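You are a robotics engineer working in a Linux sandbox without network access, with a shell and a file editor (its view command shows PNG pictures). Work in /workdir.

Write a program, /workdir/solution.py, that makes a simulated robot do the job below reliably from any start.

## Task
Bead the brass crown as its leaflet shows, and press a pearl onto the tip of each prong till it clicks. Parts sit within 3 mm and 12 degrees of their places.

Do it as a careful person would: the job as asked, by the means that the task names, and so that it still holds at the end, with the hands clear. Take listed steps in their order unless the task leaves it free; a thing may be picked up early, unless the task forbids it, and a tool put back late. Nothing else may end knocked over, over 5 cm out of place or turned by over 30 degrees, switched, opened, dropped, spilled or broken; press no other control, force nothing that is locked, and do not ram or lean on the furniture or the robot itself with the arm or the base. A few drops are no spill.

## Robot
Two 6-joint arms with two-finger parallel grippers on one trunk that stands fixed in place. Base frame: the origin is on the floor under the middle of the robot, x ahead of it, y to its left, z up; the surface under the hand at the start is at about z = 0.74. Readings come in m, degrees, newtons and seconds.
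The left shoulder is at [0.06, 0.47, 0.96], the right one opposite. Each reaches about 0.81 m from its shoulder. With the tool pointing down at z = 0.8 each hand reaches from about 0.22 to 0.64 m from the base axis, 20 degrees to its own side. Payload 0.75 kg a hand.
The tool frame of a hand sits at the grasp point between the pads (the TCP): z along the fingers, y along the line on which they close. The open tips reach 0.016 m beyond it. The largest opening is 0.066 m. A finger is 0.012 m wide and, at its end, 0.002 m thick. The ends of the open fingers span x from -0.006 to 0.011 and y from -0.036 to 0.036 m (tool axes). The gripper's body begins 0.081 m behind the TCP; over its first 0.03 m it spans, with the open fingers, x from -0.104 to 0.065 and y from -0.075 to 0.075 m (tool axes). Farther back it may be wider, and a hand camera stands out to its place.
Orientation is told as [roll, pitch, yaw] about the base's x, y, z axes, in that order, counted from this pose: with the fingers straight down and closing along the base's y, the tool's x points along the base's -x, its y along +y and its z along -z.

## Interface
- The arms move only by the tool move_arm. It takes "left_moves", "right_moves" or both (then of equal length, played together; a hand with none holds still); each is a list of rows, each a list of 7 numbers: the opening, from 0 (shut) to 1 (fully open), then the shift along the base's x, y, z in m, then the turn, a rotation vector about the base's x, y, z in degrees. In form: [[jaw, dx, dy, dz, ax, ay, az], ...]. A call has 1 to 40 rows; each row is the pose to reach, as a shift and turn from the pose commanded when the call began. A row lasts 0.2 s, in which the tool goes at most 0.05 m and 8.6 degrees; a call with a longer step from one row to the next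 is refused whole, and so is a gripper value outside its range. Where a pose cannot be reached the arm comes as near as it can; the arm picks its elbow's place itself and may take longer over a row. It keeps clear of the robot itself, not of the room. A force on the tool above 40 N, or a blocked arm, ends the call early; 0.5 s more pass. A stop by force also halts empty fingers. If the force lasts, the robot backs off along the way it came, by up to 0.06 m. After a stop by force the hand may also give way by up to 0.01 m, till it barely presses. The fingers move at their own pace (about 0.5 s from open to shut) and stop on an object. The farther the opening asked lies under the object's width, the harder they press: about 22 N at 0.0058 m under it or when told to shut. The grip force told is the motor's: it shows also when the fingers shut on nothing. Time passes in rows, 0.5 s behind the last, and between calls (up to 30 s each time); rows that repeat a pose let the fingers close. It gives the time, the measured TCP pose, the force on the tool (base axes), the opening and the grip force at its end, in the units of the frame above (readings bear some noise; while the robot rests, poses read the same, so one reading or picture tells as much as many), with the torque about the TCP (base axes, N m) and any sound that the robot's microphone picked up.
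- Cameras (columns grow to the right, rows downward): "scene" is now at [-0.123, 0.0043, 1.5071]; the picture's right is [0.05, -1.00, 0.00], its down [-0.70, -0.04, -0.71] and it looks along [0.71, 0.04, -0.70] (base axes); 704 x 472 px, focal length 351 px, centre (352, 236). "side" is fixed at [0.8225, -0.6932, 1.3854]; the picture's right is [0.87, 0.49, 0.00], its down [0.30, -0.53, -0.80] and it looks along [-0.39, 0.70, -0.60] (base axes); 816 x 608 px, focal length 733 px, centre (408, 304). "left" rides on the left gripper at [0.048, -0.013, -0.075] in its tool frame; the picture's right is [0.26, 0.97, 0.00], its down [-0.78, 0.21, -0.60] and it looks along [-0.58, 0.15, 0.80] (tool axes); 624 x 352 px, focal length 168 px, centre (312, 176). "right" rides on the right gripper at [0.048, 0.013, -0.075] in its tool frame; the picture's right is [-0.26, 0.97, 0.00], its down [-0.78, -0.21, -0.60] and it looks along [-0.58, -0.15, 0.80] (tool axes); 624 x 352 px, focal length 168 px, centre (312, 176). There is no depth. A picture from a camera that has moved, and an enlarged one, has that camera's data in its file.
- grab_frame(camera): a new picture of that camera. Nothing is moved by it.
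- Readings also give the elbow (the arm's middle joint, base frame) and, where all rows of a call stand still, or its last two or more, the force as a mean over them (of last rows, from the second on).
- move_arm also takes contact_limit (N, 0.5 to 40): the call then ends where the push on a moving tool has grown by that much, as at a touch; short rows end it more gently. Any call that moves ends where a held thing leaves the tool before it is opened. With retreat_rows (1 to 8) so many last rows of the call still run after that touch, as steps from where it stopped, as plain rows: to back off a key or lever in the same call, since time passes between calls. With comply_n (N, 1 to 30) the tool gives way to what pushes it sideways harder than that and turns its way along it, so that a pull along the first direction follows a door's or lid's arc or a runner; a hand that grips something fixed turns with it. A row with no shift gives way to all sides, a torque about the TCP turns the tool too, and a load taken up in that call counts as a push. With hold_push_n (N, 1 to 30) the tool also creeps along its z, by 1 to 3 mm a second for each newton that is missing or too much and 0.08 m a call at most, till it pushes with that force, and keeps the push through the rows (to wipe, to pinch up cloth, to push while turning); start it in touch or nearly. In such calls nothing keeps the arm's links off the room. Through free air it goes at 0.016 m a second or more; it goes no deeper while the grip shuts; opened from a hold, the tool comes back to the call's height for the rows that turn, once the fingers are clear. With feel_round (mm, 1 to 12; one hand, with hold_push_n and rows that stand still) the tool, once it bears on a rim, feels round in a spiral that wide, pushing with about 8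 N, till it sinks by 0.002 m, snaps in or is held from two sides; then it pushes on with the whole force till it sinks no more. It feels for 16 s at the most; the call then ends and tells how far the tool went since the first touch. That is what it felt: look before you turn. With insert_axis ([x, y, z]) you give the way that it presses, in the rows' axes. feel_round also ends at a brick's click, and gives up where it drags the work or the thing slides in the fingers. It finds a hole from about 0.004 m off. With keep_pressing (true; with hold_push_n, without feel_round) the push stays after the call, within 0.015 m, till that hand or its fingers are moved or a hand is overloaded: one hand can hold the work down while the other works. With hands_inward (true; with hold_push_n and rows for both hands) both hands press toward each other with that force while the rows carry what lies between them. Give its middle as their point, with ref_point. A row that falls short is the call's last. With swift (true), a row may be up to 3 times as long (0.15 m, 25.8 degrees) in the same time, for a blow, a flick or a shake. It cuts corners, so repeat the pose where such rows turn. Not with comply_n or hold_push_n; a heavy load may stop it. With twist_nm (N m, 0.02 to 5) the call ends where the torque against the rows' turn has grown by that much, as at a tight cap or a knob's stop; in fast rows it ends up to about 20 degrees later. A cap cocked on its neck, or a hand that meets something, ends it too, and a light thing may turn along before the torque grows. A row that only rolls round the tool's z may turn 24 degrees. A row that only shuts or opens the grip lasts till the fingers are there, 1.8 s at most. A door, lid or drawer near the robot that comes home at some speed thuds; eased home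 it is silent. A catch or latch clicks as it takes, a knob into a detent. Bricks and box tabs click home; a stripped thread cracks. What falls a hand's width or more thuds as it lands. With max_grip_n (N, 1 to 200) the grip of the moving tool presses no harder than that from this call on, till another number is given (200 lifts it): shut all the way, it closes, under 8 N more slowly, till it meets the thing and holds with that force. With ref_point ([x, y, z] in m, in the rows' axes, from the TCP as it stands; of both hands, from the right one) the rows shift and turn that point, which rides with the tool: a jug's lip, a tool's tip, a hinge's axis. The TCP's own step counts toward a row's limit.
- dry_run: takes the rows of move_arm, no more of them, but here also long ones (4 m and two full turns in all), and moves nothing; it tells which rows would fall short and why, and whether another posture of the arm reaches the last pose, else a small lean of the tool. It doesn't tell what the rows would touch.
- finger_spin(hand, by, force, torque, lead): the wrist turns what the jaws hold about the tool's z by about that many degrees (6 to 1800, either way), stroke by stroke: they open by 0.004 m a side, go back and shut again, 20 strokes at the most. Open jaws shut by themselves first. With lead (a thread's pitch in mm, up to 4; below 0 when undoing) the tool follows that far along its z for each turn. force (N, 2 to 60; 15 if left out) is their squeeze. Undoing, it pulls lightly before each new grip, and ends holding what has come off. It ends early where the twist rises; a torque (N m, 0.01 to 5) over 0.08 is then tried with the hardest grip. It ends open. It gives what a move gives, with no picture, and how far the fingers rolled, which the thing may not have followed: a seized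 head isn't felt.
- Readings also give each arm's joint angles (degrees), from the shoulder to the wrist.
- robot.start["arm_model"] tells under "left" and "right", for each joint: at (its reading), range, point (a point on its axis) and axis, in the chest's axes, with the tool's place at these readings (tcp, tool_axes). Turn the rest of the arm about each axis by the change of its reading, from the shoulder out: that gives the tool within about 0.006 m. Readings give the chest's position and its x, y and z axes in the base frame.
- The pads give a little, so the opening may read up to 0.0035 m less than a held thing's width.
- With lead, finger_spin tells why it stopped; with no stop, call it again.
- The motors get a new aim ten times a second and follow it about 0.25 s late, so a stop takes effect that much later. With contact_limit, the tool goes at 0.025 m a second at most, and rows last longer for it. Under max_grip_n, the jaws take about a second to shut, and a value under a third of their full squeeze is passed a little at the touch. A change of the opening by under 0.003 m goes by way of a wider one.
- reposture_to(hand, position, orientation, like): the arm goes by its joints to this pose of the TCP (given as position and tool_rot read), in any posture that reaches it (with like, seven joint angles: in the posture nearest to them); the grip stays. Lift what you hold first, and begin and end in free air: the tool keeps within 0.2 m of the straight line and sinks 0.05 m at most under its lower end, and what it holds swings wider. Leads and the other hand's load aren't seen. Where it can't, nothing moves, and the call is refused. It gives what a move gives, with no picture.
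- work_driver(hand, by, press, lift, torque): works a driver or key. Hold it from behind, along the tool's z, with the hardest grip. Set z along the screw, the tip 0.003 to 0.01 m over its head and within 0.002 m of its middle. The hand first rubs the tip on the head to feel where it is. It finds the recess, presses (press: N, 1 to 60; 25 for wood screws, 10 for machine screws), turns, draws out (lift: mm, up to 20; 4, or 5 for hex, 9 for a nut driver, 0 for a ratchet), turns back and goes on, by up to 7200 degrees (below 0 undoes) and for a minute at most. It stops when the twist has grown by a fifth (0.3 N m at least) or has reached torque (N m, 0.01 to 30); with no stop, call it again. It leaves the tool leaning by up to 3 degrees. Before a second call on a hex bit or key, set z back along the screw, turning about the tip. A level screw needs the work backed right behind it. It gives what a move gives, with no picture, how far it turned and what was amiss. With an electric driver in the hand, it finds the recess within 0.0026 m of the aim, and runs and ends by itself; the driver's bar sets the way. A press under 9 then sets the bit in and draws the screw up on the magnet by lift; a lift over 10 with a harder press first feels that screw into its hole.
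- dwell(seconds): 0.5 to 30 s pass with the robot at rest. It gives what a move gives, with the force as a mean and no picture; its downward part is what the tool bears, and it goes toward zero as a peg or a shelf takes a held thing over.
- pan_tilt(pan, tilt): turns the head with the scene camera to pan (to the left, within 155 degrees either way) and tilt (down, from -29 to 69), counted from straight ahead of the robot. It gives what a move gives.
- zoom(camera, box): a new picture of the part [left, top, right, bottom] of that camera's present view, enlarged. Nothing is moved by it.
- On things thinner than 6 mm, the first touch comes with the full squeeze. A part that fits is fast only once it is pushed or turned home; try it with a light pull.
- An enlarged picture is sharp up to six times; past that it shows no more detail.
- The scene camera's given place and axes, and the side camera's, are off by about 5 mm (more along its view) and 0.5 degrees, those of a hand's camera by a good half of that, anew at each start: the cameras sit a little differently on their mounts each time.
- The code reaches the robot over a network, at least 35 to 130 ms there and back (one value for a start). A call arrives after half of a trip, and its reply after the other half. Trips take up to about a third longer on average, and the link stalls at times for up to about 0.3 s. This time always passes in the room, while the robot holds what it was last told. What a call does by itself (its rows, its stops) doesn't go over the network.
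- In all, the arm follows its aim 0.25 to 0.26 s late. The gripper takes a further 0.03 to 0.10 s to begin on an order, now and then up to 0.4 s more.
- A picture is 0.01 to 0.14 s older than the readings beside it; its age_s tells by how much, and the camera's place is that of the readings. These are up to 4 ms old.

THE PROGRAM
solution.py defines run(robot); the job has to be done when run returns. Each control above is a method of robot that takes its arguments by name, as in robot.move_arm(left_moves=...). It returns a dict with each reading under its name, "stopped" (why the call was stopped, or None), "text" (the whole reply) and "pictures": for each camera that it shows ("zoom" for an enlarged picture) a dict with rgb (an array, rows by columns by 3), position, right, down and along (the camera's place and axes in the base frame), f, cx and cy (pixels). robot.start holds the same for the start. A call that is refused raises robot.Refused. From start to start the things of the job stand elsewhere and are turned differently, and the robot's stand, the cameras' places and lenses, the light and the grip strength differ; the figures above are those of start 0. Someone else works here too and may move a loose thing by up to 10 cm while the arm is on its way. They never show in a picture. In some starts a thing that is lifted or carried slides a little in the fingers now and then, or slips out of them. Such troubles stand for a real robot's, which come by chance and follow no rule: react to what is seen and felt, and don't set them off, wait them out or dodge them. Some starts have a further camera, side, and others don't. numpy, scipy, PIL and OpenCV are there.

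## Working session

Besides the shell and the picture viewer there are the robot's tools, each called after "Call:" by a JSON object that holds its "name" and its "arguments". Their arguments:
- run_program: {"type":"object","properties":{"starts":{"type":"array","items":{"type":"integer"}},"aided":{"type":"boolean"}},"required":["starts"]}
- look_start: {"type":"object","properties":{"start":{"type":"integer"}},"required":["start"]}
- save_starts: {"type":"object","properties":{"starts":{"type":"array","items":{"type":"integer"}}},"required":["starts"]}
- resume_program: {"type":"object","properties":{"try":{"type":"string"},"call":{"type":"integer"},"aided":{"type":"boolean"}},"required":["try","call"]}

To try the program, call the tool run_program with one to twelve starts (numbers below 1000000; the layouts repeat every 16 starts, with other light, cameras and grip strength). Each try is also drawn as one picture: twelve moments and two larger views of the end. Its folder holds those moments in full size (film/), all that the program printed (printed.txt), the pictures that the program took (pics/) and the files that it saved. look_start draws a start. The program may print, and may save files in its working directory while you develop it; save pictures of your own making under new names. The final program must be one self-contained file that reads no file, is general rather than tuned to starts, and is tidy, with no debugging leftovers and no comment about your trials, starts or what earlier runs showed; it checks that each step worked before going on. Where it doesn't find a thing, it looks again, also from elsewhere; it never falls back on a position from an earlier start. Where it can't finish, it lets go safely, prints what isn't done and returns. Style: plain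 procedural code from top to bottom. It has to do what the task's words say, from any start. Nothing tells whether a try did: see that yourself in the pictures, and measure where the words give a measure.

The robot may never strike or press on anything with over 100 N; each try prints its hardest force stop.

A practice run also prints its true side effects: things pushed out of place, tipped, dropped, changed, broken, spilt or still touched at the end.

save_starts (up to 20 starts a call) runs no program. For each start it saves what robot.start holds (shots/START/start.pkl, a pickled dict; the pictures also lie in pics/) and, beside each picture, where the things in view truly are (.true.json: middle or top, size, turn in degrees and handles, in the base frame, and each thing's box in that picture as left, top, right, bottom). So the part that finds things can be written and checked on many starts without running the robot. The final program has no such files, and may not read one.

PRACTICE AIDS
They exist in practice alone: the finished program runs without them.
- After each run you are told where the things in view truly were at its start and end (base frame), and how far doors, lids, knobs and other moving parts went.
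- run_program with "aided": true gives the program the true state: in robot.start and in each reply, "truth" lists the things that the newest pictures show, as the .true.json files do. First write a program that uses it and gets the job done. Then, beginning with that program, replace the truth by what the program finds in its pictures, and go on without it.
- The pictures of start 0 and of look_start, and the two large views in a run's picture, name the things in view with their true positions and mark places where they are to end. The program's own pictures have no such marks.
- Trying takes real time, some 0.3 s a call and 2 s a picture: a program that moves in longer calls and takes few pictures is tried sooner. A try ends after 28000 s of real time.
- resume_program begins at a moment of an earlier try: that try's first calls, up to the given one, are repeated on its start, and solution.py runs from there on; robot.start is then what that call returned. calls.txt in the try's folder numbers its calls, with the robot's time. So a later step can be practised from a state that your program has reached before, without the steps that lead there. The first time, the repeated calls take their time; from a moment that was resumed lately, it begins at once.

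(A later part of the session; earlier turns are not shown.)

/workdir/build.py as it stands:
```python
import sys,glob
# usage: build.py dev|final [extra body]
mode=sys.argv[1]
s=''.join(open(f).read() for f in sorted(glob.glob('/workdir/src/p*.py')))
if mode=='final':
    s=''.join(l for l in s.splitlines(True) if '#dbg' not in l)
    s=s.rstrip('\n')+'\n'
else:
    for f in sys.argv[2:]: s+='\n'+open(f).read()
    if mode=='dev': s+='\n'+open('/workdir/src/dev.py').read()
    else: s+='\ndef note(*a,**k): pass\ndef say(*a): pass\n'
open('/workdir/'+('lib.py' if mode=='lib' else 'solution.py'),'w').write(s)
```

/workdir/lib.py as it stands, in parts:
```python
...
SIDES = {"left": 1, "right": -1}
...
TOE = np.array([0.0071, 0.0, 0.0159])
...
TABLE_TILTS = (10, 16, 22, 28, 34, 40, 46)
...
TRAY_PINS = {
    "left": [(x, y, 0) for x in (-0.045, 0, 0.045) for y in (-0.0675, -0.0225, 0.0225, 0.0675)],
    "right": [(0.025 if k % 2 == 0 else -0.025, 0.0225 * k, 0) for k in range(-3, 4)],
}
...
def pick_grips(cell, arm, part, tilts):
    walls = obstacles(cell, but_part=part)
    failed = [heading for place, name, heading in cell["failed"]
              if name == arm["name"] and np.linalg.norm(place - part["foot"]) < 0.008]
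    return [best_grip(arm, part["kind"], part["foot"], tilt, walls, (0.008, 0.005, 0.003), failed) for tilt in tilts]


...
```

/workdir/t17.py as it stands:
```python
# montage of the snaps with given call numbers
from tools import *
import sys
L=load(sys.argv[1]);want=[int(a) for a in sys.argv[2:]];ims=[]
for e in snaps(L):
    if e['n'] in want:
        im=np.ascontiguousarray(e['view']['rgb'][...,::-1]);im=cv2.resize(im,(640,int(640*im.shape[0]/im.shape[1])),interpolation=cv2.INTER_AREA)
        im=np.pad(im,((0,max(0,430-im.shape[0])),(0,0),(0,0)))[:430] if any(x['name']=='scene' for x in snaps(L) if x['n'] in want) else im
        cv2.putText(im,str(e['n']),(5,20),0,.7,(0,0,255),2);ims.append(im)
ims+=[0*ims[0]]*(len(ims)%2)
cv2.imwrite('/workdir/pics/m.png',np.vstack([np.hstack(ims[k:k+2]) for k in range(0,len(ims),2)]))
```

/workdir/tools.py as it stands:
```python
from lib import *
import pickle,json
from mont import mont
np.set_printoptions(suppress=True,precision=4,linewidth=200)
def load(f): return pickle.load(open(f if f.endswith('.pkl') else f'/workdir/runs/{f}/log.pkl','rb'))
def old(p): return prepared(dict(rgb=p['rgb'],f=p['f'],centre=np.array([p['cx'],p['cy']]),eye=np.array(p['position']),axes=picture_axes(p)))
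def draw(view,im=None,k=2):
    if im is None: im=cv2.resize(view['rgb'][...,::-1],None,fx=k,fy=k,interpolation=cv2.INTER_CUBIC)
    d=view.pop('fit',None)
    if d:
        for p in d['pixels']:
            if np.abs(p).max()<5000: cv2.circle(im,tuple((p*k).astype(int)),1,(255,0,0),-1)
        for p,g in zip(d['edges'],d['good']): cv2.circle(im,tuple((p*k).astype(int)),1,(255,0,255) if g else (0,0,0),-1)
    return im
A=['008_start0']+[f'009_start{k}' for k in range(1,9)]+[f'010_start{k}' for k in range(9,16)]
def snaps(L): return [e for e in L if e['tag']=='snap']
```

```bash
cd /workdir; head -120 runs/014_start12/say.txt; cat start0/pics/000_scene.json | head -30; ls shots | head -30
```

```text
   2 fingers left 102 123 [3.9 -3.2 1.7]
   5 fingers right 108 118 [-2.4 0.7 1.0]
  13 survey pe84 pe81 pe77 pe76 pe75 pe71 pe71 re67 bl64 gr64 or63 re63 re62 pu60 gr60 ye56 bl55 gr54 pe40
  18 PLAN left blue [580.6 368.5 740.0] 0 tilt 38 room 0.0275 0.0057
  20 see blue [-6.5 6.1 -31.2]
  22 see blue [0.4 -0.6 -22.6]
  24 see blue [-0.1 0.1 -1.7]
  28 before grip [-0.4 -0.1 0.3]
  29 gap 0.0142
  32 over [-2.0 1.2 9.6] held [0.8 0.3 -0.3]
  35 over [0.6 0.3 4.4] held [0.7 0.0 0.0]
  37 aligned [-0.2 0.4 4.2]
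  39 lowered [-0.1 -0.0 -7.9] held [0.5 -0.2 0.3]
  42 PLAN left green [693.3 267.7 740.0] 3 tilt 38 room 0.0041 0.0049
  44 see green [3.2 0.0 -28.8]
  46 see green [1.2 0.2 -22.9]
  48 see green [0.1 -1.7 -1.9]
  52 before grip [-0.4 -0.6 0.4]
  53 gap 0.0145
  56 over [2.8 1.0 8.4] held [-0.6 -0.1 3.4]
  60 over [-2.1 0.1 3.9] held [0.0 0.1 1.0]
  67 aligned [0.4 0.3 2.9]
  69 lowered [3.4 0.3 -9.1] held [-1.4 -0.0 4.9]
  73 over [-0.8 0.4 3.3] held [-1.5 0.0 4.8]
  73 aligned [-0.8 0.4 3.3]
  75 lowered [-1.7 1.7 -3.0] held [-1.6 0.2 5.2]
  78 PLAN left green [427.1 91.2 740.0] 1 tilt 38 room 0.0275 0.0084
  80 see green [3.6 0.8 -32.6]
  82 see green [-2.1 0.6 -23.0]
  84 see green [-0.7 -1.0 -1.6]
  88 before grip [-1.1 0.5 -0.7]
  89 gap 0.0150
  92 over [-4.4 8.4 8.0] held [0.7 0.0 0.3]
  97 over [0.5 0.2 3.6] held [1.0 0.5 -0.1]
 100 aligned [0.0 0.3 3.7]
 102 lowered [-0.7 0.3 -7.1] held [0.8 0.6 0.3]
 105 PLAN left red [433.6 18.1 740.0] 2 tilt 38 room 0.0182 0.0078
 107 see red [2.9 -3.8 -31.1]
 109 see red [-0.1 -0.9 -22.3]
 111 see red [-0.2 -1.1 -2.3]
 113 before grip [-0.6 0.1 0.5]
 114 gap 0.0179
 117 over [-5.8 7.6 10.9] held [0.0 -0.2 0.6]
 124 over [1.0 -0.1 3.1] held [0.0 0.2 0.7]
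 125 aligned [0.2 0.1 2.7]
 127 lowered [-1.4 0.6 -6.6] held [0.2 0.2 0.3]
 130 PLAN left red [415.8 -88.4 740.0] 4 tilt 42 room 0.0163 0.0047
 132 see red [4.0 -2.0 -31.7]
 134 see red [-0.3 0.1 -23.4]
 136 see red [0.6 -1.1 -1.6]
 139 before grip [0.2 0.1 0.5]
 140 gap 0.0179
 143 over [-9.3 -3.4 11.7] held [-0.6 0.1 1.4]
 148 over [-0.0 0.3 2.9] held [0.0 0.3 0.6]
 148 aligned [-0.0 0.3 2.9]
 150 lowered [1.5 1.2 -0.1] held [-0.1 0.6 1.1]
 153 over [-0.4 -0.3 2.6] held [-0.2 0.6 1.2]
 155 aligned [-0.7 0.3 3.7]
 157 lowered [-1.2 0.4 -3.8] held [-0.1 0.4 1.0]
 160 PLAN left blue [631.7 346.2 740.0] [450.0 105.0 740.0] tilt 28 room 0.0347 0.0322
 162 see blue [3.0 -0.5 -32.9]
 164 see blue [-0.1 -0.2 -22.6]
 166 see blue [-0.3 -1.8 -1.0]
 168 before grip [0.4 0.2 -0.7]
 169 gap 0.0148
 172 lowered -0.0059
 173 lowered -0.0056
 174 lowered -0.0003
 176 PLAN right blue [450.0 105.0 740.0] 6 tilt 38 room 0.0246 0.0066
 179 see blue [2.8 -1.4 -33.7]
 181 see blue [-1.2 -0.1 -23.3]
 183 see blue [0.7 0.4 0.7]
 183 before grip [0.7 0.4 0.7]
 184 gap 0.0145
 187 over [-7.8 11.2 11.0] held [-0.5 -0.3 1.0]
 189 over [-3.3 -0.3 2.4] held [0.9 0.2 -1.4]
 193 over [-1.7 0.6 3.8] held [2.3 0.3 -3.6]
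 200 aligned [0.3 -0.0 2.6]
 202 lowered [12.0 1.8 -11.0] held [0.4 3.1 5.4]
 205 over [15.0 -5.7 -2.8] held [-8.0 -2.2 19.6]
 209 over [-17.3 1.5 10.5] held [-1.4 -1.1 3.8]
 218 over [-5.5 0.9 2.7] held [0.6 -0.4 -0.3]
 222 over [-2.7 0.7 4.4] held [1.3 -0.4 -2.5]
 228 aligned [-1.1 0.0 2.3]
 230 lowered [2.5 0.6 -0.1] held [0.4 0.1 0.1]
 240 over [3.4 -0.7 2.3] held [-0.5 -1.6 1.3]
 246 over [1.9 -1.2 2.0] held [-1.1 -1.8 2.7]
 250 aligned [0.7 -0.5 2.0]
 252 lowered [0.9 -0.9 -4.4] held [-0.8 -1.9 1.4]
 255 PLAN left green [489.1 227.6 740.0] [450.0 105.0 740.0] tilt 28 room 0.0029 0.0322
 258 see green [-3.0 -3.5 -31.9]
 260 see green [1.8 -1.1 -22.3]
 262 see green [0.1 -0.6 -1.7]
 263 before grip [-0.5 0.0 0.3]
 264 gap 0.0146
 267 lowered -0.0058
 268 lowered -0.0061
 269 lowered -0.0002
 271 PLAN right green [450.0 105.0 740.0] 5 tilt 38 room 0.0246 0.0083
 274 see green [0.4 -3.1 -33.5]
 276 see green [-1.1 0.5 -22.5]
 278 see green [-0.5 0.6 -3.1]
 280 before grip [-0.4 0.2 0.2]
 281 gap 0.0149
 284 over [-5.3 9.2 11.7] held [-0.0 -0.2 1.2]
 293 over [3.7 1.0 1.1] held [-1.3 -0.6 4.9]
 297 over [-4.2 -0.2 5.1] held [0.5 -0.1 0.2]
 301 over [1.0 0.6 2.0] held [0.2 -0.1 1.3]
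 305 aligned [-0.3 -0.5 2.6]
 307 lowered [0.1 0.2 -5.4] held [-0.1 0.2 1.4]
 312 NOT SEEN 3 green 0.0000
 312 PLAN left red [525.2 272.5 746.0] 3 tilt 34 room -0.0011 0.0094
 314 see red [1.3 3.1 -36.1]
 316 see red [0.3 1.0 -21.7]
 318 see red [1.5 0.5 -1.5]
 321 before grip [0.3 -0.4 0.0]
 322 gap 0.0173
 325 over [-3.7 -0.0 9.9] held [-0.3 -0.2 0.2]
 332 over [-0.4 0.0 4.3] held [0.0 -0.1 -0.5]
 335 aligned [-0.5 -0.2 2.9]
{"position": [-0.123, 0.0043, 1.5071], "right": [0.0514, -0.9987, 0.0], "down": [-0.7016, -0.0361, -0.7116], "along": [0.7107, 0.0366, -0.7026], "f": 351.1, "cx": 352.0, "cy": 236.0, "age_s": 0.039}0
1
10
11
12
13
14
15
2
3
4
5
6
7
8
9
```

```bash
cd /workdir; tail -n 3 runs/014_start*/printed.txt; ls runs/014_start0; ls runs/014_start0/pics | wc -l; ls runs/014_start0/pics | head -20; du -sh runs/014_start0/*; grep -n "PLAN left red" runs/014_start0/say.txt
```

```text
==> runs/014_start0/printed.txt <==
 340 SETBACK 9 1.2645
Not done: red on prong 4, yellow on prong 4, pearl on prong 1, pearl on prong 2, pearl on prong 3, pearl on prong 4, pearl on prong 5, pearl on prong 6, pearl on prong 7
wall 1910 cpu 166

==> runs/014_start12/printed.txt <==
 572 NOT SEEN 3 yellow 0.2212
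The crown is beaded and every pearl has clicked home.
wall 2311 cpu 135

==> runs/014_start14/printed.txt <==
 914 SETBACK 9 1.4527
Not done: pearl on prong 1, pearl on prong 2, pearl on prong 3
wall 3226 cpu 211

==> runs/014_start3/printed.txt <==
Refused: row 1 steps farther than a row can; nothing moved

wall 1819 cpu 118
calls.txt
film
film.png
log.pkl
pics
printed.txt
say.txt
solution.py
232
000_left.json
000_left.png
000_right.json
000_right.png
000_scene.json
000_scene.png
000_side.json
000_side.png
002_zoom.json
002_zoom.png
006_zoom.json
006_zoom.png
010_scene.json
010_scene.png
011_zoom.json
011_zoom.png
012_zoom.json
012_zoom.png
013_zoom.json
013_zoom.png
8.0K	runs/014_start0/calls.txt
3.2M	runs/014_start0/film
1.7M	runs/014_start0/film.png
85M	runs/014_start0/log.pkl
39M	runs/014_start0/pics
4.0K	runs/014_start0/printed.txt
8.0K	runs/014_start0/say.txt
64K	runs/014_start0/solution.py
33:  91 PLAN left red [386.3 146.9 740.0] 2 tilt 38 room 0.0275 0.0075
84: 205 PLAN left red [577.3 159.3 746.0] 3 tilt 38 room 0.0035 0.0078
104: 223 PLAN left red [472.8 28.6 740.0] 3 tilt 34 room 0.0050 0.0092
114: 237 PLAN left red [470.5 27.1 740.0] 3 tilt 38 room 0.0065 0.0088
135: 265 PLAN left red [504.9 115.4 740.0] 3 tilt 38 room 0.0081 0.0088
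```

```bash
cd /workdir; head -30 runs/014_start0/calls.txt | cut -c1-200; cat mont.py; cat t21.py
```

```text
1 1.8 s reposture_to
2 1.9 s zoom
3 6.4 s move_arm
4 8.2 s reposture_to
5 8.3 s zoom
6 13.1 s move_arm
7 14.3 s pan_tilt
8 14.4 s grab_frame
9 14.5 s zoom
10 16.1 s zoom
11 17.4 s zoom
12 17.8 s zoom
13 18.1 s zoom
14 32.9 s move_arm
15 33.0 s zoom
16 39.0 s move_arm
17 45.0 s move_arm
18 45.1 s zoom
19 52.9 s move_arm
20 53.0 s zoom
21 54.6 s move_arm
22 54.7 s zoom
23 57.0 s move_arm
24 57.1 s zoom
25 58.5 s move_arm
26 59.9 s move_arm
27 61.8 s move_arm
28 69.6 s move_arm
29 69.7 s zoom
30 71.4 s move_arm
import sys,cv2,numpy as np
def mont(files,out,cols=2,scale=1.0):
    ims=[cv2.imread(f) if isinstance(f,str) else f for f in files]
    if scale!=1: ims=[cv2.resize(i,None,fx=scale,fy=scale,interpolation=cv2.INTER_AREA if scale<1 else cv2.INTER_CUBIC) for i in ims]
    h=max(i.shape[0] for i in ims);w=max(i.shape[1] for i in ims)
    rows=(len(ims)+cols-1)//cols
    M=np.zeros((rows*h,cols*w,3),np.uint8)
    for k,i in enumerate(ims): M[k//cols*h:k//cols*h+i.shape[0],k%cols*w:k%cols*w+i.shape[1]]=i
    cv2.imwrite(out,M)
if __name__=='__main__':
    mont(sys.argv[4:],sys.argv[1],int(sys.argv[2]),float(sys.argv[3]))
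from tools import *
import sys
for r in sys.argv[1:]:
    L=load(r);S=None
    for i,e in enumerate(L):
        if e['tag']=='survey': S=e
        if e['tag']=='plan': P=e['plan'];hand=e['hand']
        if e['tag']=='snap': s=e
        if e['tag']=='say' and e['text'].split()[1]=='gap':
            f=P['part']['foot'];d=min(np.linalg.norm((np.array(TRAY_PINS[n])@a.T+m-f)[:,:2],axis=1).min() for n,(a,m) in S['trays'].items())
            pl=[x for x in L[:i] if x['tag']=='play'][-1];nx=next(x for x in L[i:] if x['tag']=='play');c=next(x for x in L[i:] if x['tag']=='call')
            arm=dict(s['arm'],now=pl['now']);D=hand_directions(arm);tp=lambda q:hand_pose(arm,q)[0]
            T=min([t for t in c['r']['truth'] if t['name'].split()[0]==P['part']['kind']],key=lambda t:np.linalg.norm(np.array(t['centre'])-tp(nx['now'])),default=dict(tilt=None))
            if d<.03 or len(sys.argv)==2: print(r[-7:],c['n'],hand[0],P['part']['kind'],(f*1000).round(),'pin %.1f'%(d*1000),'close',(D@(tp(pl['now'])-tp(pl['before'][0]))*1000).round(1),'lift',(D@(tp(nx['now'])-tp(pl['now']))*1000).round(1),'tilt',T['tilt'],(nx['now']-pl['now']).round(2))
```

```bash
cd /workdir; python3 t16.py 014_start0 205 226 red,bead,tray,wooden | cut -c1-170; python3 t17.py 014_start0 207 209 211 218; python3 - <<'E'
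import json,glob
for s in (0,5,15):
    T=json.load(open(glob.glob(f'/workdir/shots/{s}/pics/*side.true.json')[0])) if glob.glob(f'/workdir/shots/{s}/pics/*side.true.json') else None
    print(s, glob.glob(f'/workdir/shots/{s}/pics/*.true.json'))
T=json.load(open(glob.glob('/workdir/shots/0/pics/*side.true.json')[0]))
for t in (T if isinstance(T,list) else T.get('things',T)): print(str(t)[:260])
E
```

```text
205 zoom scene t0.0  
        red [0.502, -0.014, 0.791] tilt 0
        red [0.501, -0.083, 0.791] tilt 0
        red [0.579, 0.165, 0.756] tilt 0
   crown [ 0.5682 -0.0535  0.7828] 0.85 357
   >> PLAN left red [577.3 159.3 746.0] 3 tilt 38 room 0.0035 0.0078
   travel 0.78
206 move left t379.7 rows23 p[574.1 165.8 795.3] F[-7.8, 5.2, 6.1] g34.4  
207 zoom left t0.0  
   locate share 0.54 like 0.98 [0.5843 0.1608 0.7474] [3.5 1.8 1.4]
   >> see red [2.2 3.1 -31.3]
208 move left t381.4 rows3 p[577.6 168.  787.8] F[-7.4, 5.2, 6.0] g34.4  
209 zoom left t0.0  
   locate share 0.50 like 0.97 [0.5833 0.161  0.7478] [-1.1  0.3  0.3]
   >> see red [-1.8 0.2 -23.4]
210 move left t383.6 rows7 p[576.3 169.7 765.1] F[1.3, -0.4, 5.1] g34.4  
211 zoom left t0.0  
   locate share 0.51 like 0.99 [0.5832 0.1608 0.7479] [-0.  -0.2  0.2]
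   >> see red [0.0 -1.5 -0.5]
212 move left t385.1 rows3 p[576.3 168.7 765.3] F[-1.7, 2.1, 1.2] g34.4  
   >> before grip [-0.2 -0.4 -0.8]
213 move left t386.5 rows4 p[575.9 167.8 765.6] F[-4.3, 4.2, 0.5] g18.2  
        red [0.578, 0.164, 0.756] tilt 0
   >> gap 0.0182
214 move left t388.3 rows6 p[573.8 168.2 776. ] F[12.1, -7.2, -11.2] g18.2  
        red [0.576, 0.165, 0.765] tilt 4
   travel 0.8500000000000001
215 move left t393.9 rows23 p[492.7 -42.1 861.3] F[1.7, -1.3, 3.9] g15.4  
        red [0.502, -0.022, 0.791] tilt 0
        red [0.506, -0.091, 0.791] tilt 0
        red [0.49, -0.042, 0.843] tilt 41
216 zoom left t0.0  
        red [0.48, -0.031, 0.834] tilt 34
   locate share 0.10 like 0.25 [ 0.5093 -0.0611  0.8296] [ 15.   -8.5 -14.1]
217 move left t395.0 rows8 p[492.4 -42.3 861. ] F[4.5, -6.3, 0.8] g0.0 stopped in row 1 (left hand): the held thing left the tool; the commanded pose is now the measured 
        red [0.44, 0.032, 0.791] tilt 28
   >> stopped: stopped in row 1 (left hand): the held thing left the tool; the commanded pose is now the measur
218 repo left t395.8 rows0 p[492.3 -42.3 860.9] F[-3.1, 3.0, -2.5] g0.0  
        red [0.44, 0.032, 0.791] tilt 29
   >> SETBACK 1 1.7245
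   travel 0.8500000000000001
219 move left t403.1 rows32 p[301.3 476.7 965.7] F[8.9, -0.7, -1.0] g0.0  
220 zoom scene t0.0  
   crown [ 0.5669 -0.0566  0.7856] 0.55 380
   >> NOT SEEN 1 green 0.0000
   >> NOT SEEN 2 red 0.0000
221 zoom scene t0.0  
222 zoom scene t0.0  
223 zoom scene t0.0  
   >> survey pe86 pe86 pe82 pe81 pe81 pe81 pe80 pu62 re59 ye58 or52 pe41
   >> PLAN left red [472.8 28.6 740.0] 3 tilt 34 room 0.0050 0.0092
   travel 0.78
224 move left t422.2 rows29 p[488.5  47.  806.2] F[-7.7, 13.0, 19.7] g34.6  
        red [0.505, -0.029, 0.791] tilt 0
        red [0.511, -0.098, 0.791] tilt 0
        red [0.447, 0.029, 0.802] tilt 19
225 zoom left t0.0  
   locate share 0.04 like 0.00 [0.4493 0.0246 0.7377] [-25.   -4.4  -2.8]
   >> SETBACK 2 1.9116
   travel 0.78
226 move left t428.2 rows25 p[301.6 475.4 965.2] F[9.4, 0.1, -1.1] g35.0  
        red [0.441, 0.028, 0.79] tilt 28
0 ['/workdir/shots/0/pics/000_side.true.json', '/workdir/shots/0/pics/000_scene.true.json', '/workdir/shots/0/pics/000_right.true.json', '/workdir/shots/0/pics/000_left.true.json']
5 ['/workdir/shots/5/pics/000_side.true.json', '/workdir/shots/5/pics/000_scene.true.json', '/workdir/shots/5/pics/000_right.true.json', '/workdir/shots/5/pics/000_left.true.json']
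15 ['/workdir/shots/15/pics/000_side.true.json', '/workdir/shots/15/pics/000_scene.true.json', '/workdir/shots/15/pics/000_right.true.json', '/workdir/shots/15/pics/000_left.true.json']
{'name': 'blue crown bead', 'centre': [0.414, 0.231, 0.747], 'size': [0.016, 0.015, 0.015], 'yaw': -51.0, 'tilt': 0, 'foot_top_z': [0.74, 0.755], 'box': [461, 239, 471, 250]}
{'name': 'green crown bead', 'centre': [0.465, 0.237, 0.747], 'size': [0.016, 0.015, 0.015], 'yaw': 153.0, 'tilt': 0, 'foot_top_z': [0.74, 0.755], 'box': [492, 245, 502, 256]}
{'name': 'red crown bead', 'centre': [0.388, 0.153, 0.749], 'size': [0.019, 0.018, 0.019], 'yaw': 123.0, 'tilt': 0, 'foot_top_z': [0.74, 0.759], 'box': [423, 255, 435, 269]}
{'name': 'green crown bead', 'centre': [0.602, 0.353, 0.747], 'size': [0.016, 0.015, 0.015], 'yaw': 108.0, 'tilt': 0, 'foot_top_z': [0.74, 0.755], 'box': [598, 234, 608, 245]}
{'name': 'red crown bead', 'centre': [0.435, -0.115, 0.749], 'size': [0.019, 0.018, 0.019], 'yaw': -16.0, 'tilt': 0, 'foot_top_z': [0.74, 0.759], 'box': [356, 366, 371, 384]}
{'name': 'yellow crown bead', 'centre': [0.458, 0.307, 0.745], 'size': [0.017, 0.016, 0.011], 'yaw': -120.0, 'tilt': 0, 'foot_top_z': [0.74, 0.751], 'box': [504, 226, 515, 235]}
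{'name': 'red crown bead', 'centre': [0.579, 0.165, 0.756], 'size': [0.019, 0.018, 0.019], 'yaw': 46.0, 'tilt': 0, 'foot_top_z': [0.746, 0.765], 'box': [542, 283, 556, 298]}
{'name': 'green crown bead', 'centre': [0.661, 0.337, 0.747], 'size': [0.016, 0.015, 0.015], 'yaw': 171.0, 'tilt': 0, 'foot_top_z': [0.74, 0.755], 'box': [631, 248, 641, 259]}
{'name': 'blue crown bead', 'centre': [0.457, 0.076, 0.747], 'size': [0.016, 0.015, 0.015], 'yaw': 129.0, 'tilt': 0, 'foot_top_z': [0.74, 0.755], 'box': [441, 296, 452, 309]}
{'name': 'pearl', 'centre': [0.61, -0.303, 0.753], 'size': [0.016, 0.016, 0.014], 'yaw': -147.0, 'tilt': 0, 'foot_top_z': [0.746, 0.759], 'box': [405, 534, 420, 550]}
{'name': 'pearl', 'centre': [0.528, -0.3, 0.753], 'size': [0.016, 0.016, 0.014], 'yaw': 169.0, 'tilt': 0, 'foot_top_z': [0.746, 0.759], 'box': [339, 500, 353, 515]}
{'name': 'pearl', 'centre': [0.426, -0.294, 0.747], 'size': [0.016, 0.016, 0.014], 'yaw': 79.0, 'tilt': 0, 'foot_top_z': [0.74, 0.754], 'box': [264, 463, 278, 477]}
{'name': 'pearl', 'centre': [0.654, -0.236, 0.753], 'size': [0.016, 0.016, 0.014], 'yaw': -150.0, 'tilt': 0, 'foot_top_z': [0.746, 0.759], 'box': [473, 504, 488, 519]}
{'name': 'pearl', 'centre': [0.438, -0.249, 0.747], 'size': [0.016, 0.016, 0.014], 'yaw': -5.0, 'tilt': 0, 'foot_top_z': [0.74, 0.754], 'box': [297, 440, 311, 454]}
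{'name': 'pearl', 'centre': [0.427, -0.159, 0.747], 'size': [0.016, 0.016, 0.014], 'yaw': 171.0, 'tilt': 0, 'foot_top_z': [0.74, 0.754], 'box': [333, 389, 346, 402]}
{'name': 'pearl', 'centre': [0.416, -0.381, 0.747], 'size': [0.016, 0.016, 0.014], 'yaw': 136.0, 'tilt': 0, 'foot_top_z': [0.74, 0.754], 'box': [205, 516, 220, 531]}
```

View /workdir/pics/m.png

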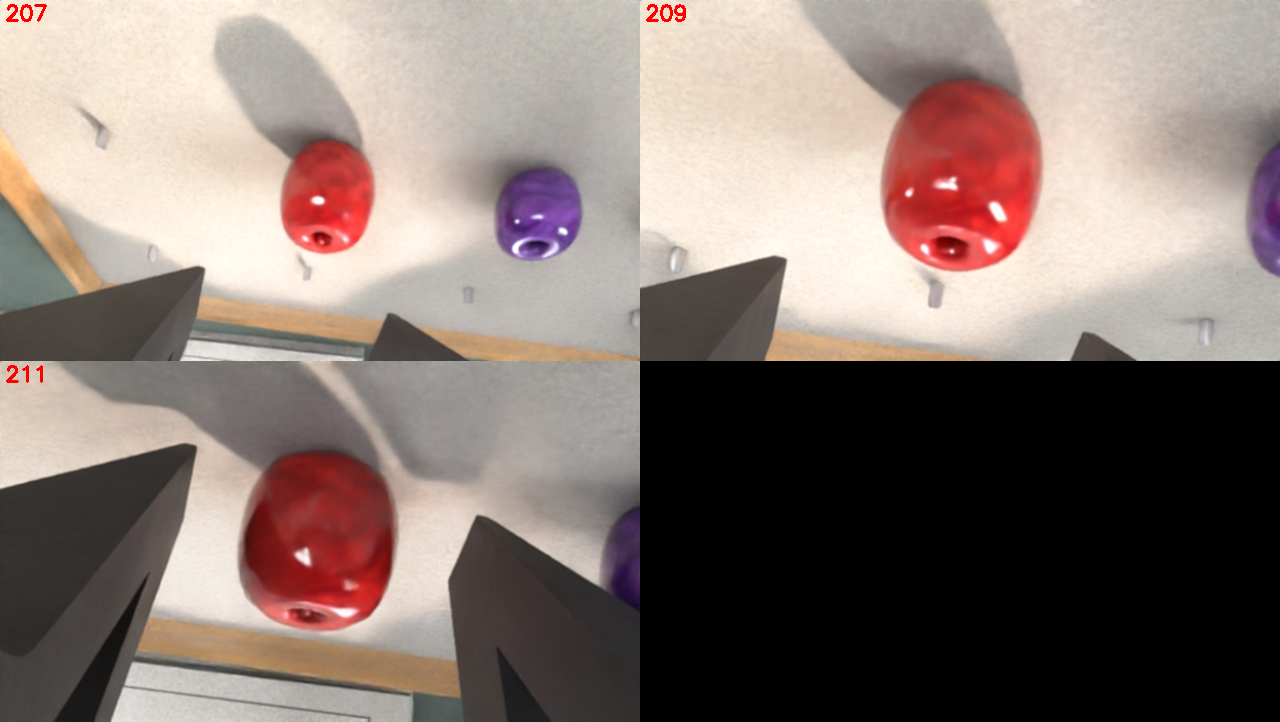

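```bash
cd /workdir; python3 build.py lib; for r in 014_start0 014_start3 014_start12 014_start14; do python3 t21.py $r | cut -c1-150; done; python3 - <<'E'
from tools import *
for f in ('cells0.pkl','cells1.pkl'):
    C=load(f); print(type(C), len(C))
    for k,c in (C.items() if isinstance(C,dict) else enumerate(C)):
        for p in c['parts']:
            for n,(a,m) in c['trays'].items():
                D=(np.array(TRAY_PINS[n])@a.T+m-p['foot'])[:,:2];d=np.linalg.norm(D,axis=1)
                if d.min()<.012 and p['kind'] not in('orange','purple'): print(k,p['kind'],p['foot'],n,(D[d.argmin()]*1000).round(1),round(d.min()*1000,1))
E
```

```text
_start0 27 l green [598. 346. 740.] pin 103.1 close [0.2 0.9 0.1] lift [-0.7  0.7 13.9] tilt 0 [ 0.01 -2.06  0.4  -2.8   1.79  2.8 ]
_start0 52 l green [657. 330. 740.] pin 92.9 close [ 0.1 -0.4  0.2] lift [-0.8 -0.  13.8] tilt 0 [ 0.   -1.86  0.47  0.09  1.5  -0.  ]
_start0 74 l blue [412. 225. 740.] pin 121.8 close [ 0.2  1.4 -0.1] lift [-1.3 -0.  14.3] tilt 0 [ 0.01 -2.96  0.49  1.31  2.7  -1.49]
_start0 101 l red [386. 147. 740.] pin 144.3 close [ 0.4 -0.   0.3] lift [-0.8  0.8 13.7] tilt 0 [-0.07 -2.59  0.24  1.89  2.69 -1.7 ]
_start0 120 r red [ 435. -121.  740.] pin 154.4 close [0.4 0.4 0.1] lift [-0.4 -0.3 15. ] tilt 0 [-0.02 -2.41  0.22  1.29  2.47 -1.21]
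_start0 147 r blue [456.  70. 740.] pin 83.5 close [-0.6  0.1 -0.1] lift [-0.  -0.4 14.8] tilt 0 [-0.01 -1.73  0.37 -0.1   1.38  0.09]
_start0 174 l green [463. 231. 740.] pin 71.5 close [-0.2  0.4 -0.1] lift [-1.2 -0.3 13.3] tilt 1 [ 0.03 -2.14  0.01  0.59  2.61 -0.61]
_start0 190 r green [380. 140. 740.] pin 151.2 close [0.3 1.7 0.5] lift [-0.2 -0.1 14.4] tilt 1 [-0.01 -1.67  0.33 -0.01  1.52 -0.21]
_start0 214 l red [577. 159. 746.] pin 4.8 close [-0.3 -1.   0.2] lift [-2.1 -0.1 10.2] tilt 4 [ 0.13 -1.42  0.07  3.1   1.81 -3.21]
_start0 255 r red [434.  20. 740.] pin 260.7 close [0.8 1.8 0.7] lift [-3.4  0.4  7.5] tilt 4 [ 0.03 -1.19  0.    1.3   2.4  -1.2 ]
_start0 277 l red [505. 115. 740.] pin 326.5 close [ 0.2 -0.1  0.5] lift [-2.5  0.3  9.8] tilt 11 [ 0.06 -1.62  0.33 -1.18  1.88  1.01]
_start0 309 r red [414. -66. 740.] pin 205.1 close [-0.3 -0.4 -0.1] lift [-2.2  0.4 12.9] tilt 11 [ 0.09 -2.21  0.29  1.32  2.6  -1.28]
_start0 331 r red [425. -59. 740.] pin 201.9 close [-0.2 -0.  -0. ] lift [-2.  -1.2 10.7] tilt 12 [-0.26 -1.74  0.17  0.21  2.29 -0.59]
_start3 27 l green [453. 378. 740.] pin 84.8 close [ 0.2  1.3 -0.2] lift [-1.2  0.2 14.7] tilt 1 [-0.01 -3.2   0.51 -0.51  2.9   0.39]
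_start3 83 l red [463. 438. 740.] pin 123.0 close [0.2 0.3 0.1] lift [-0.6 -1.5 12.7] tilt 1 [ 0.18 -2.75  0.25 -1.38  2.82  1.12]
_start3 106 l green [426. 318. 740.] pin 99.0 close [0.4 0.3 0.6] lift [-1.  -1.1 14.9] tilt 0 [ 0.23 -3.35  0.48 -1.01  3.08  1.18]
_start3 142 l blue [423. 201. 740.] pin 108.2 close [-0.5  0.3 -0.2] lift [-0.7 -0.5 14.1] tilt 0 [ 0.01 -2.62  0.29 -1.52  2.59  1.18]
_start3 168 l red [496. 423. 740.] pin 96.5 close [-0.9 -0.3 -0.7] lift [-1.1 -1.  14.4] tilt 0 [ 0.2  -2.85  0.48 -0.39  2.59  0.51]
_start3 198 l green [439. 147. 740.] pin 104.5 close [ 0.2 -0.   0.1] lift [-0.8 -0.3 13.9] tilt 0 [-0.17 -2.24  0.3  -3.88  2.19  3.62]
_start3 291 r green [450. -42. 740.] pin 101.1 close [-0.3  0.2 -0.2] lift [-0.9  0.2 14.7] tilt 0 [-0.01 -2.12  0.6  -0.83  1.5   0.67]
_start3 310 l blue [639. 243. 746.] pin 20.5 close [-0.2  0.2 -0.1] lift [-0.7  0.5 14.6] tilt 0 [-0.04 -2.02  0.69  3.39  0.52 -3.6 ]
_start3 326 r blue [415. 105. 740.] pin 147.6 close [ 0.  -0.1  0.2] lift [-1.6 -0.3 13.5] tilt 0 [ 0.02 -1.89  0.91 -0.47  1.11  0.33]
_start3 377 l red [338. 328. 740.] pin 186.1 close [-0.2 -0.2  0. ] lift [-1.7 -0.  14.7] tilt 2 [ 0.09 -4.61  0.8  -0.51  3.91  0.98]
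_start3 404 l yellow [638. 458. 740.] pin 125.0 close [0.  0.2 0. ] lift [-1.6  0.3 13.3] tilt 0 [-0.09 -1.99  0.69 -0.29  1.38  0.  ]
_start3 426 r pearl [ 606. -351.  740.] pin 131.8 close [-0.5  0.2 -0.2] lift [-0.5 -1.4 14. ] tilt 2 [-0.3  -2.05  0.61 -5.2   1.3   4.9 ]
start12 30 l blue [581. 368. 740.] pin 114.4 close [ 0.3 -0.5  0.4] lift [-1.6  0.2 14.7] tilt 0 [-0.12 -2.51  0.5   6.49  2.29 -6.51]
start12 54 l green [693. 268. 740.] pin 68.0 close [0.3 0.1 0.3] lift [-0.9  0.2 14.4] tilt 0 [ 0.02 -1.75  0.19  0.1   2.   -0.01]
start12 90 l green [427.  91. 740.] pin 110.6 close [-0.   0.1 -0.1] lift [-1.3  0.8 14.7] tilt 1 [-0.34 -2.44  0.6   1.19  2.01 -1.11]
start12 115 l red [434.  18. 740.] pin 143.1 close [0.9 0.5 0.8] lift [-1.6 -0.  13.2] tilt 0 [ 0.13 -1.99  0.57  5.21  1.6  -5.19]
start12 141 l red [416. -88. 740.] pin 188.3 close [-0.4  0.1 -0.3] lift [-1.  -3.1 13. ] tilt 2 [ 0.17 -1.75  0.44  3.1   1.56 -3.1 ]
start12 170 l blue [632. 346. 740.] pin 93.3 close [-0.  -0.4  0.1] lift [-1.8  0.  13. ] tilt 1 [ 0.01 -1.7   0.07  0.41  2.19 -0.39]
start12 185 r blue [450. 105. 740.] pin 85.2 close [1.1 0.1 2.3] lift [-0.8  0.9 12.7] tilt 1 [ 0.01 -1.44  0.06  0.51  1.89 -0.39]
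start12 265 l green [489. 228. 740.] pin 49.9 close [0.7 0.2 0.4] lift [-1.9  0.1 12.5] tilt 0 [ 0.14 -1.91  0.08  4.2   1.71 -4.49]
start12 282 r green [450. 105. 740.] pin 85.2 close [-0.5 -0.2 -0.2] lift [-0.4  0.2 13.8] tilt 0 [ 0.02 -1.68  0.53 -0.01  1.22 -0.01]
start12 323 l red [525. 273. 746.] pin 21.0 close [ 0.1 -0.2  0.1] lift [-0.6 -2.6 11. ] tilt 1 [ 0.09 -1.54  0.14 -1.63  1.41  2.19]
start12 364 l yellow [369. 281. 740.] pin 170.0 close [-0.3 -0.6  0.1] lift [-0.8  0.4 14.6] tilt 0 [ 0.05 -3.97  0.44  1.01  3.8  -0.81]
start12 386 r pearl [ 579. -460.  740.] pin 107.0 close [-0.  -0.1  0. ] lift [-0.4 -0.7 15. ] tilt 1 [-0.15 -2.41  0.39 -1.02  2.1   0.88]
start12 408 r pearl [ 692. -291.  740.] pin 95.8 close [-0.6  0.1 -0.2] lift [-0.4  0.2 15.6] tilt 1 [ 0.03 -1.89  0.26 -0.01  1.87 -0.01]
start12 427 r pearl [ 441. -266.  740.] pin 105.8 close [0.  0.4 0. ] lift [-1.3  0.  13.4] tilt 1 [ 0.01 -2.89  0.47 -0.19  2.7   0.11]
start12 448 r pearl [ 434. -224.  740.] pin 113.1 close [-0.  -0.3  0. ] lift [-1.  -0.5 15.3] tilt 1 [-0.11 -3.09  0.44 -0.28  2.89 -0.09]
start12 471 r pearl [ 516. -327.  746.] pin 32.9 close [-0.2  0.4 -0.1] lift [-0.5 -2.2 13.3] tilt 0 [-0.22 -2.45  0.2   8.39  1.4  -8.81]
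start12 492 l pearl [456. 106. 740.] pin 79.4 close [0.3 0.9 0.1] lift [-0.7  0.3 14.6] tilt 4 [-0.35 -2.32  0.53  3.32  1.97 -3.68]
start12 514 l pearl [456.  37. 740.] pin 114.2 close [-0.1 -0.3 -0.3] lift [-1.5 -0.5 14.1] tilt 0 [ 0.16 -2.09  0.58  3.6   1.69 -3.6 ]
start12 534 l pearl [411. -23. 740.] pin 188.7 close [-0.4  1.1 -0.2] lift [-0.8 -1.1 14.4] tilt 1 [ 0.07 -2.01  0.54  4.2   1.41 -4.1 ]
start12 556 r pearl [ 623. -365.  746.] pin 39.7 close [ 1.  -0.3  0.6] lift [-1.2 -0.4 13.6] tilt 0 [-0.05 -1.89  0.24  4.01  1.21 -4.3 ]
start14 29 l red [582. 443. 740.] pin 105.3 close [0.1 0.1 0. ] lift [-0.7  0.5 13.8] tilt 0 [-0.1  -2.25  0.23  3.19  2.41 -3.41]
start14 55 l blue [468. 444. 740.] pin 123.0 close [-0.   0.5 -0.1] lift [-0.6  0.4 13.7] tilt 3 [-0.1  -3.04  0.29  0.59  3.1  -0.81]
start14 86 l green [348. 346. 740.] pin 178.2 close [-0.3 -0.  -0.3] lift [-1.1  0.5 13.9] tilt 1 [-0.19 -4.5   0.7   0.1   3.9  -0.19]
start14 114 l green [463. 187. 740.] pin 74.1 close [ 0.5 -0.8  0.2] lift [-0.9  1.4 14.7] tilt 2 [-0.18 -2.57  0.34  5.58  2.51 -5.62]
start14 152 l green [411.  48. 740.] pin 197.4 close [0.2 0.7 0.1] lift [-1.  -1.  13.3] tilt 1 [ 0.1  -1.98  0.4   4.28  1.6  -4.02]
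start14 186 l red [518. 332. 746.] pin 8.6 close [ 0.1 -0.2  0.1] lift [-1.   1.3 13.8] tilt 0 [-0.13 -2.5   0.5   6.28  0.99 -6.22]
start14 213 l blue [642. 429. 740.] pin 90.4 close [0.4 0.8 0.4] lift [-1.2 -0.3 14. ] tilt 0 [-0.03 -1.85  0.29  0.6   1.8  -0.7 ]
start14 228 r blue [380. 140. 740.] pin 167.6 close [-0.3 -0.5  0. ] lift [-0.1 -0.1 14.5] tilt 0 [-0.   -1.55  0.03  0.    1.81 -0.  ]
start14 273 r red [376. -31. 740.] pin 211.6 close [-0.4  0.4 -0.3] lift [-0.8 -0.5 14.7] tilt 4 [ 0.06 -2.27  0.4  -0.7   1.99  0.9 ]
start14 311 l yellow [420. 318. 740.] pin 106.8 close [ 0.8 -0.   0.6] lift [-0.9  1.3 14. ] tilt 2 [-0.07 -3.28  0.53  1.61  2.81 -1.29]
start14 352 r pearl [ 595. -223.  746.] pin 24.9 close [ 0.6  1.5 -0. ] lift [-0.2  1.2 14.6] tilt 3 [ 0.14 -1.99  0.33  2.01  1.66 -1.79]
start14 397 r pearl [ 381. -214.  740.] pin 179.9 close [0.5 0.5 0.3] lift [-0.3 -0.3 13.8] tilt 2 [-0.05 -3.04  0.33  0.2   2.92 -0.1 ]
start14 526 r pearl [ 422. -206.  740.] pin 139.5 close [ 0.1 -0.2  0.1] lift [-0.8  0.2 14.7] tilt 1 [ 0.01 -2.95  0.35 -0.02  2.92 -0.13]
start14 587 r pearl [ 386. -154.  740.] pin 174.9 close [0.3 0.3 0. ] lift [-0.7 -0.1 14.3] tilt 1 [-0.   -2.79  0.21  0.62  3.02 -0.49]
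start14 608 r pearl [ 422. -135.  740.] pin 138.2 close [0.3 1.2 0.2] lift [-1.1 -0.1 14.2] tilt 0 [-0.02 -2.54  0.41 -0.42  2.41  0.38]
start14 627 r pearl [ 469. -113.  740.] pin 93.9 close [-0.2  0.6 -0.1] lift [-0.5  0.4 15.5] tilt 0 [ 0.11 -2.35  0.25  0.91  2.38 -0.99]
start14 650 l pearl [417.  72. 740.] pin 175.4 close [ 0.1 -0.6  0.2] lift [-1.9  0.9 13.7] tilt 1 [-0.25 -2.29  0.73  2.82  1.67 -2.78]
start14 676 l pearl [455. 134. 740.] pin 105.3 close [ 0.4 -0.6  0.3] lift [-1.2  1.5 15.9] tilt 0 [-0.26 -2.62  0.43  3.18  2.48 -3.32]
start14 790 l pearl [452. 134. 740.] pin 107.8 close [-0.1 -0.6 -0.2] lift [-1.1  0.8 14.7] tilt 0 [-0.05 -2.45  0.56  4.69  1.9  -4.41]
start14 827 l pearl [451. 137. 740.] pin 107.0 close [ 0.4 -0.4  0.3] lift [-0.3  1.  13.6] tilt 1 [-0.04 -2.21  0.26  4.38  2.1  -4.01]
start14 879 l pearl [453. 136. 740.] pin 105.3 close [0.5 0.3 0.7] lift [-1.6  0.5 14.3] tilt 1 [ 0.01 -2.46  0.55  4.09  2.13 -3.71]
start14 905 l pearl [452. 137. 740.] pin 105.4 close [ 0.1  0.7 -0.2] lift [-1.3  0.4 12.3] tilt 2 [-0.06 -2.11  0.46  2.29  1.88 -2.11]
<class 'list'> 8Traceback (most recent call last):
  File "<stdin>", line 5, in <module>
TypeError: tuple indices must be integers or slices, not str
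```

```bash
cd /workdir; cat t14.py | head -40; python3 - <<'E'
from tools import *
for f in ('cells0.pkl','cells1.pkl'):
    C=load(f)
    for k,c in C:
        for p in c['parts']:
            for n,(a,m) in c['trays'].items():
                D=(np.array(TRAY_PINS[n])@a.T+m-p['foot'])[:,:2];d=np.linalg.norm(D,axis=1)
                if d.min()<.012 and p['kind'] not in('orange','purple'):
                    print(k,p['kind'],p['foot'],n,(D[d.argmin()]*1000).round(1),round(d.min()*1000,1))
                    if d.min()<.0075:
                        c['failed']=[]
                        for g in pick_grips(c,c['arms']['left'],p,TABLE_TILTS):
                            if g['cost']<np.inf: print('    ',g['tilt'],round(g['heading']),round(g['cost'],1),round(g['room']*1000,1),g['joints'].round())
E
```

```text
from tools import *
import time,lib,sys
D=pickle.load(open('tiles.pkl','rb'))
def mk(n): return dict(name=n,side=SIDES[n],toe=TOE,twist=np.eye(3),eye=np.array([.048,-.013*SIDES[n],-.075]))
for d in D:
    if len(sys.argv)>1 and d['r'].split('start')[1] not in sys.argv[1:]: continue
    t0=time.time()
    V=[prepared(dict(v)) for v in d['views']];cell=dict(crown=(np.eye(3),d['crown']),stand=d['crown'],stacks=[[] for _ in range(7)],busy=None,arms={n:mk(n) for n in SIDES})
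    cell['trays']=find_trays(cell,V);cell['furniture']=find_furniture(cell,V);cell['parts']=find_parts(cell,V);t1=time.time()
    from collections import Counter
    print(d['r'],dict(Counter(p['kind'] for p in cell['parts'])),len(cell['trays']),round(t1-t0,1));out=[];rel=0
    for step in STEPS:
        while wanted:={k:v for k,v in step.items() if len(cell['stacks'][k])<sum(k in s for s in STEPS[:STEPS.index(step)+1])}:
            m=plan_next(cell,wanted)
            if m['cost']==np.inf: print('   STUCK',wanted);break
            a,b=m['take'],m['leave'];p=m['part'];cell['busy']=a['arm']
            s='%s %s %s t%d h%+d gap%.0f room %.1f -> %s h%+d room %.1f'%(a['arm']['name'][0],p['kind'],(p['foot']*1000).round()[:2],a['tilt'],a['heading']-bearing(a['arm'],p['foot']),1000*(a['gap']/2-part_radius(p['kind'])),a['room']*1000,m.get('prong',(m.get('goal',0*UP)*1000).round()[:2]),b['heading']-bearing(b['arm'],m['goal'] if 'goal' in m else prong_tip(cell['crown'],m['prong'])),b['room']*1000)
            if min(a['room'],b['room'])<.0022 or len(sys.argv)>1: print('    ',s)
            if 'prong' in m: cell['stacks'][m['prong']].append(p['kind']);cell['parts']=[q for q in cell['parts'] if q is not p]
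            else: p['foot']=m['goal'];p['relayed']=p.get('relayed',0)+1;rel+=1
    print('   relays',rel,'time',round(time.time()-t1,1))
008_start0 red [0.577  0.1589 0.746 ] left [-0.8 -4.1] 4.2Traceback (most recent call last):
  File "<stdin>", line 12, in <module>
KeyError: 'arms'
```

```bash
cd /workdir; cat >> tools.py <<'E'
def mkarm(n): return dict(name=n,side=SIDES[n],toe=TOE,twist=np.eye(3),eye=np.array([.048,-.013*SIDES[n],-.075]),errors=[])
def cells():
    out=[]
    for f in ('cells0.pkl','cells1.pkl'):
        for k,c in load(f):
            c.update(failed=[],arms={n:mkarm(n) for n in SIDES},busy=None,stacks=[[] for _ in range(7)]);c.setdefault('crown',(np.eye(3),c['stand']))
            out.append((int(k.split('start')[1]),c))
    return sorted(out,key=lambda x:x[0])
E
python3 - <<'E'
from tools import *
for k,c in cells():
        for p in c['parts']:
            for n,(a,m) in c['trays'].items():
                D=(np.array(TRAY_PINS[n])@a.T+m-p['foot'])[:,:2];d=np.linalg.norm(D,axis=1)
                if d.min()<.012 and p['kind'] not in('orange','purple'):
                    print(k,p['kind'],p['foot'],n,(D[d.argmin()]*1000).round(1),round(d.min()*1000,1))
                    if d.min()<.0075:
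                        for g in pick_grips(c,c['arms']['left'],p,TABLE_TILTS):
                            if g['cost']<np.inf: print('    ',g['tilt'],round(g['heading']),round(g['cost'],1),round(g['room']*1000,1),g['joints'].round())
E
```

```text
0 red [0.577  0.1589 0.746 ] left [-0.8 -4.1] 4.2
     10 -31 0.0 4.9 [31. 58. 52. -0. 59.  0.]
     16 -31 0.1 4.1 [31. 54. 63. -0. 48. -0.]
     22 -39 0.1 4.6 [ 30.  51.  71.   6.  37. -13.]
     28 -23 0.3 3.8 [ 33.  48.  78. -10.  27.  17.]
     34 -15 0.3 4.4 [ 35.  47.  82. -32.  21.  46.]
     40 -15 0.4 4.1 [ 35.  46.  87. -58.  15.  73.]
     46 -15 0.4 4.0 [ 36.  46.  91.  84. -15. -69.]
2 pearl [ 0.5551 -0.1475  0.746 ] right [ 0.1 11.2] 11.3
2 pearl [ 0.5528 -0.2365  0.746 ] right [ 1.3 10.3] 10.4
2 green [0.6379 0.2179 0.746 ] left [-9.5 -1.6] 9.7
5 red [0.5263 0.2685 0.746 ] left [1.1 4.3] 4.4
     10 -23 0.0 4.2 [23. 40. 89. -0. 41. -0.]
     16 -23 0.1 4.1 [23. 38. 95. -0. 31.  0.]
     22 -31 0.1 4.3 [ 22.  36. 100.   9.  22. -18.]
     28 -31 0.2 3.9 [ 21.  35. 106.  21.  13. -30.]
     34 -31 0.4 3.7 [ 21.  34. 110.  71.   6. -79.]
     40 -23 1.3 3.8 [ 23.  34. 114.  -0.  -9.   0.]
     46 -7 1.6 3.8 [ 30.  36. 116.  47. -22. -28.]
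6 red [0.531  0.2396 0.746 ] left [-3.7 10.4] 11.0
7 red [0.6284 0.109  0.746 ] left [-10.4   2.2] 10.6
8 red [0.517  0.2961 0.746 ] left [ 2.9 10.2] 10.6
9 blue [0.6003 0.1685 0.746 ] left [10.2  0.3] 10.3
10 red [0.6219 0.2681 0.746 ] left [-5.9 -5.1] 7.8
11 green [0.5648 0.1651 0.746 ] left [-9.5  3.4] 10.0
13 green [0.6219 0.1097 0.746 ] left [ 1.1 11. ] 11.0
14 red [0.5173 0.332  0.746 ] left [8.1 3.3] 8.7
15 green [0.6232 0.3286 0.746 ] left [-0.2 -0.2] 0.3
     10 -14 1.1 4.5 [14. 53. 63. -0. 54.  0.]
     16 -14 1.1 4.4 [14. 49. 71. -0. 43. -0.]
     22 -6 1.1 4.4 [15. 47. 78. -6. 33. 14.]
     28 -6 1.3 4.0 [ 16.  45.  85. -11.  23.  19.]
     34 18 1.3 4.3 [ 21.  46.  84. -45.  30.  75.]
     40 10 2.6 2.6 [ 21.  45.  91. -67.  21.  90.]
     46 -70 4.8 3.3 [   0.   54.   75.   60.   51. -110.]
15 green [0.6339 0.2457 0.746 ] left [-5.5 -7.3] 9.1
```

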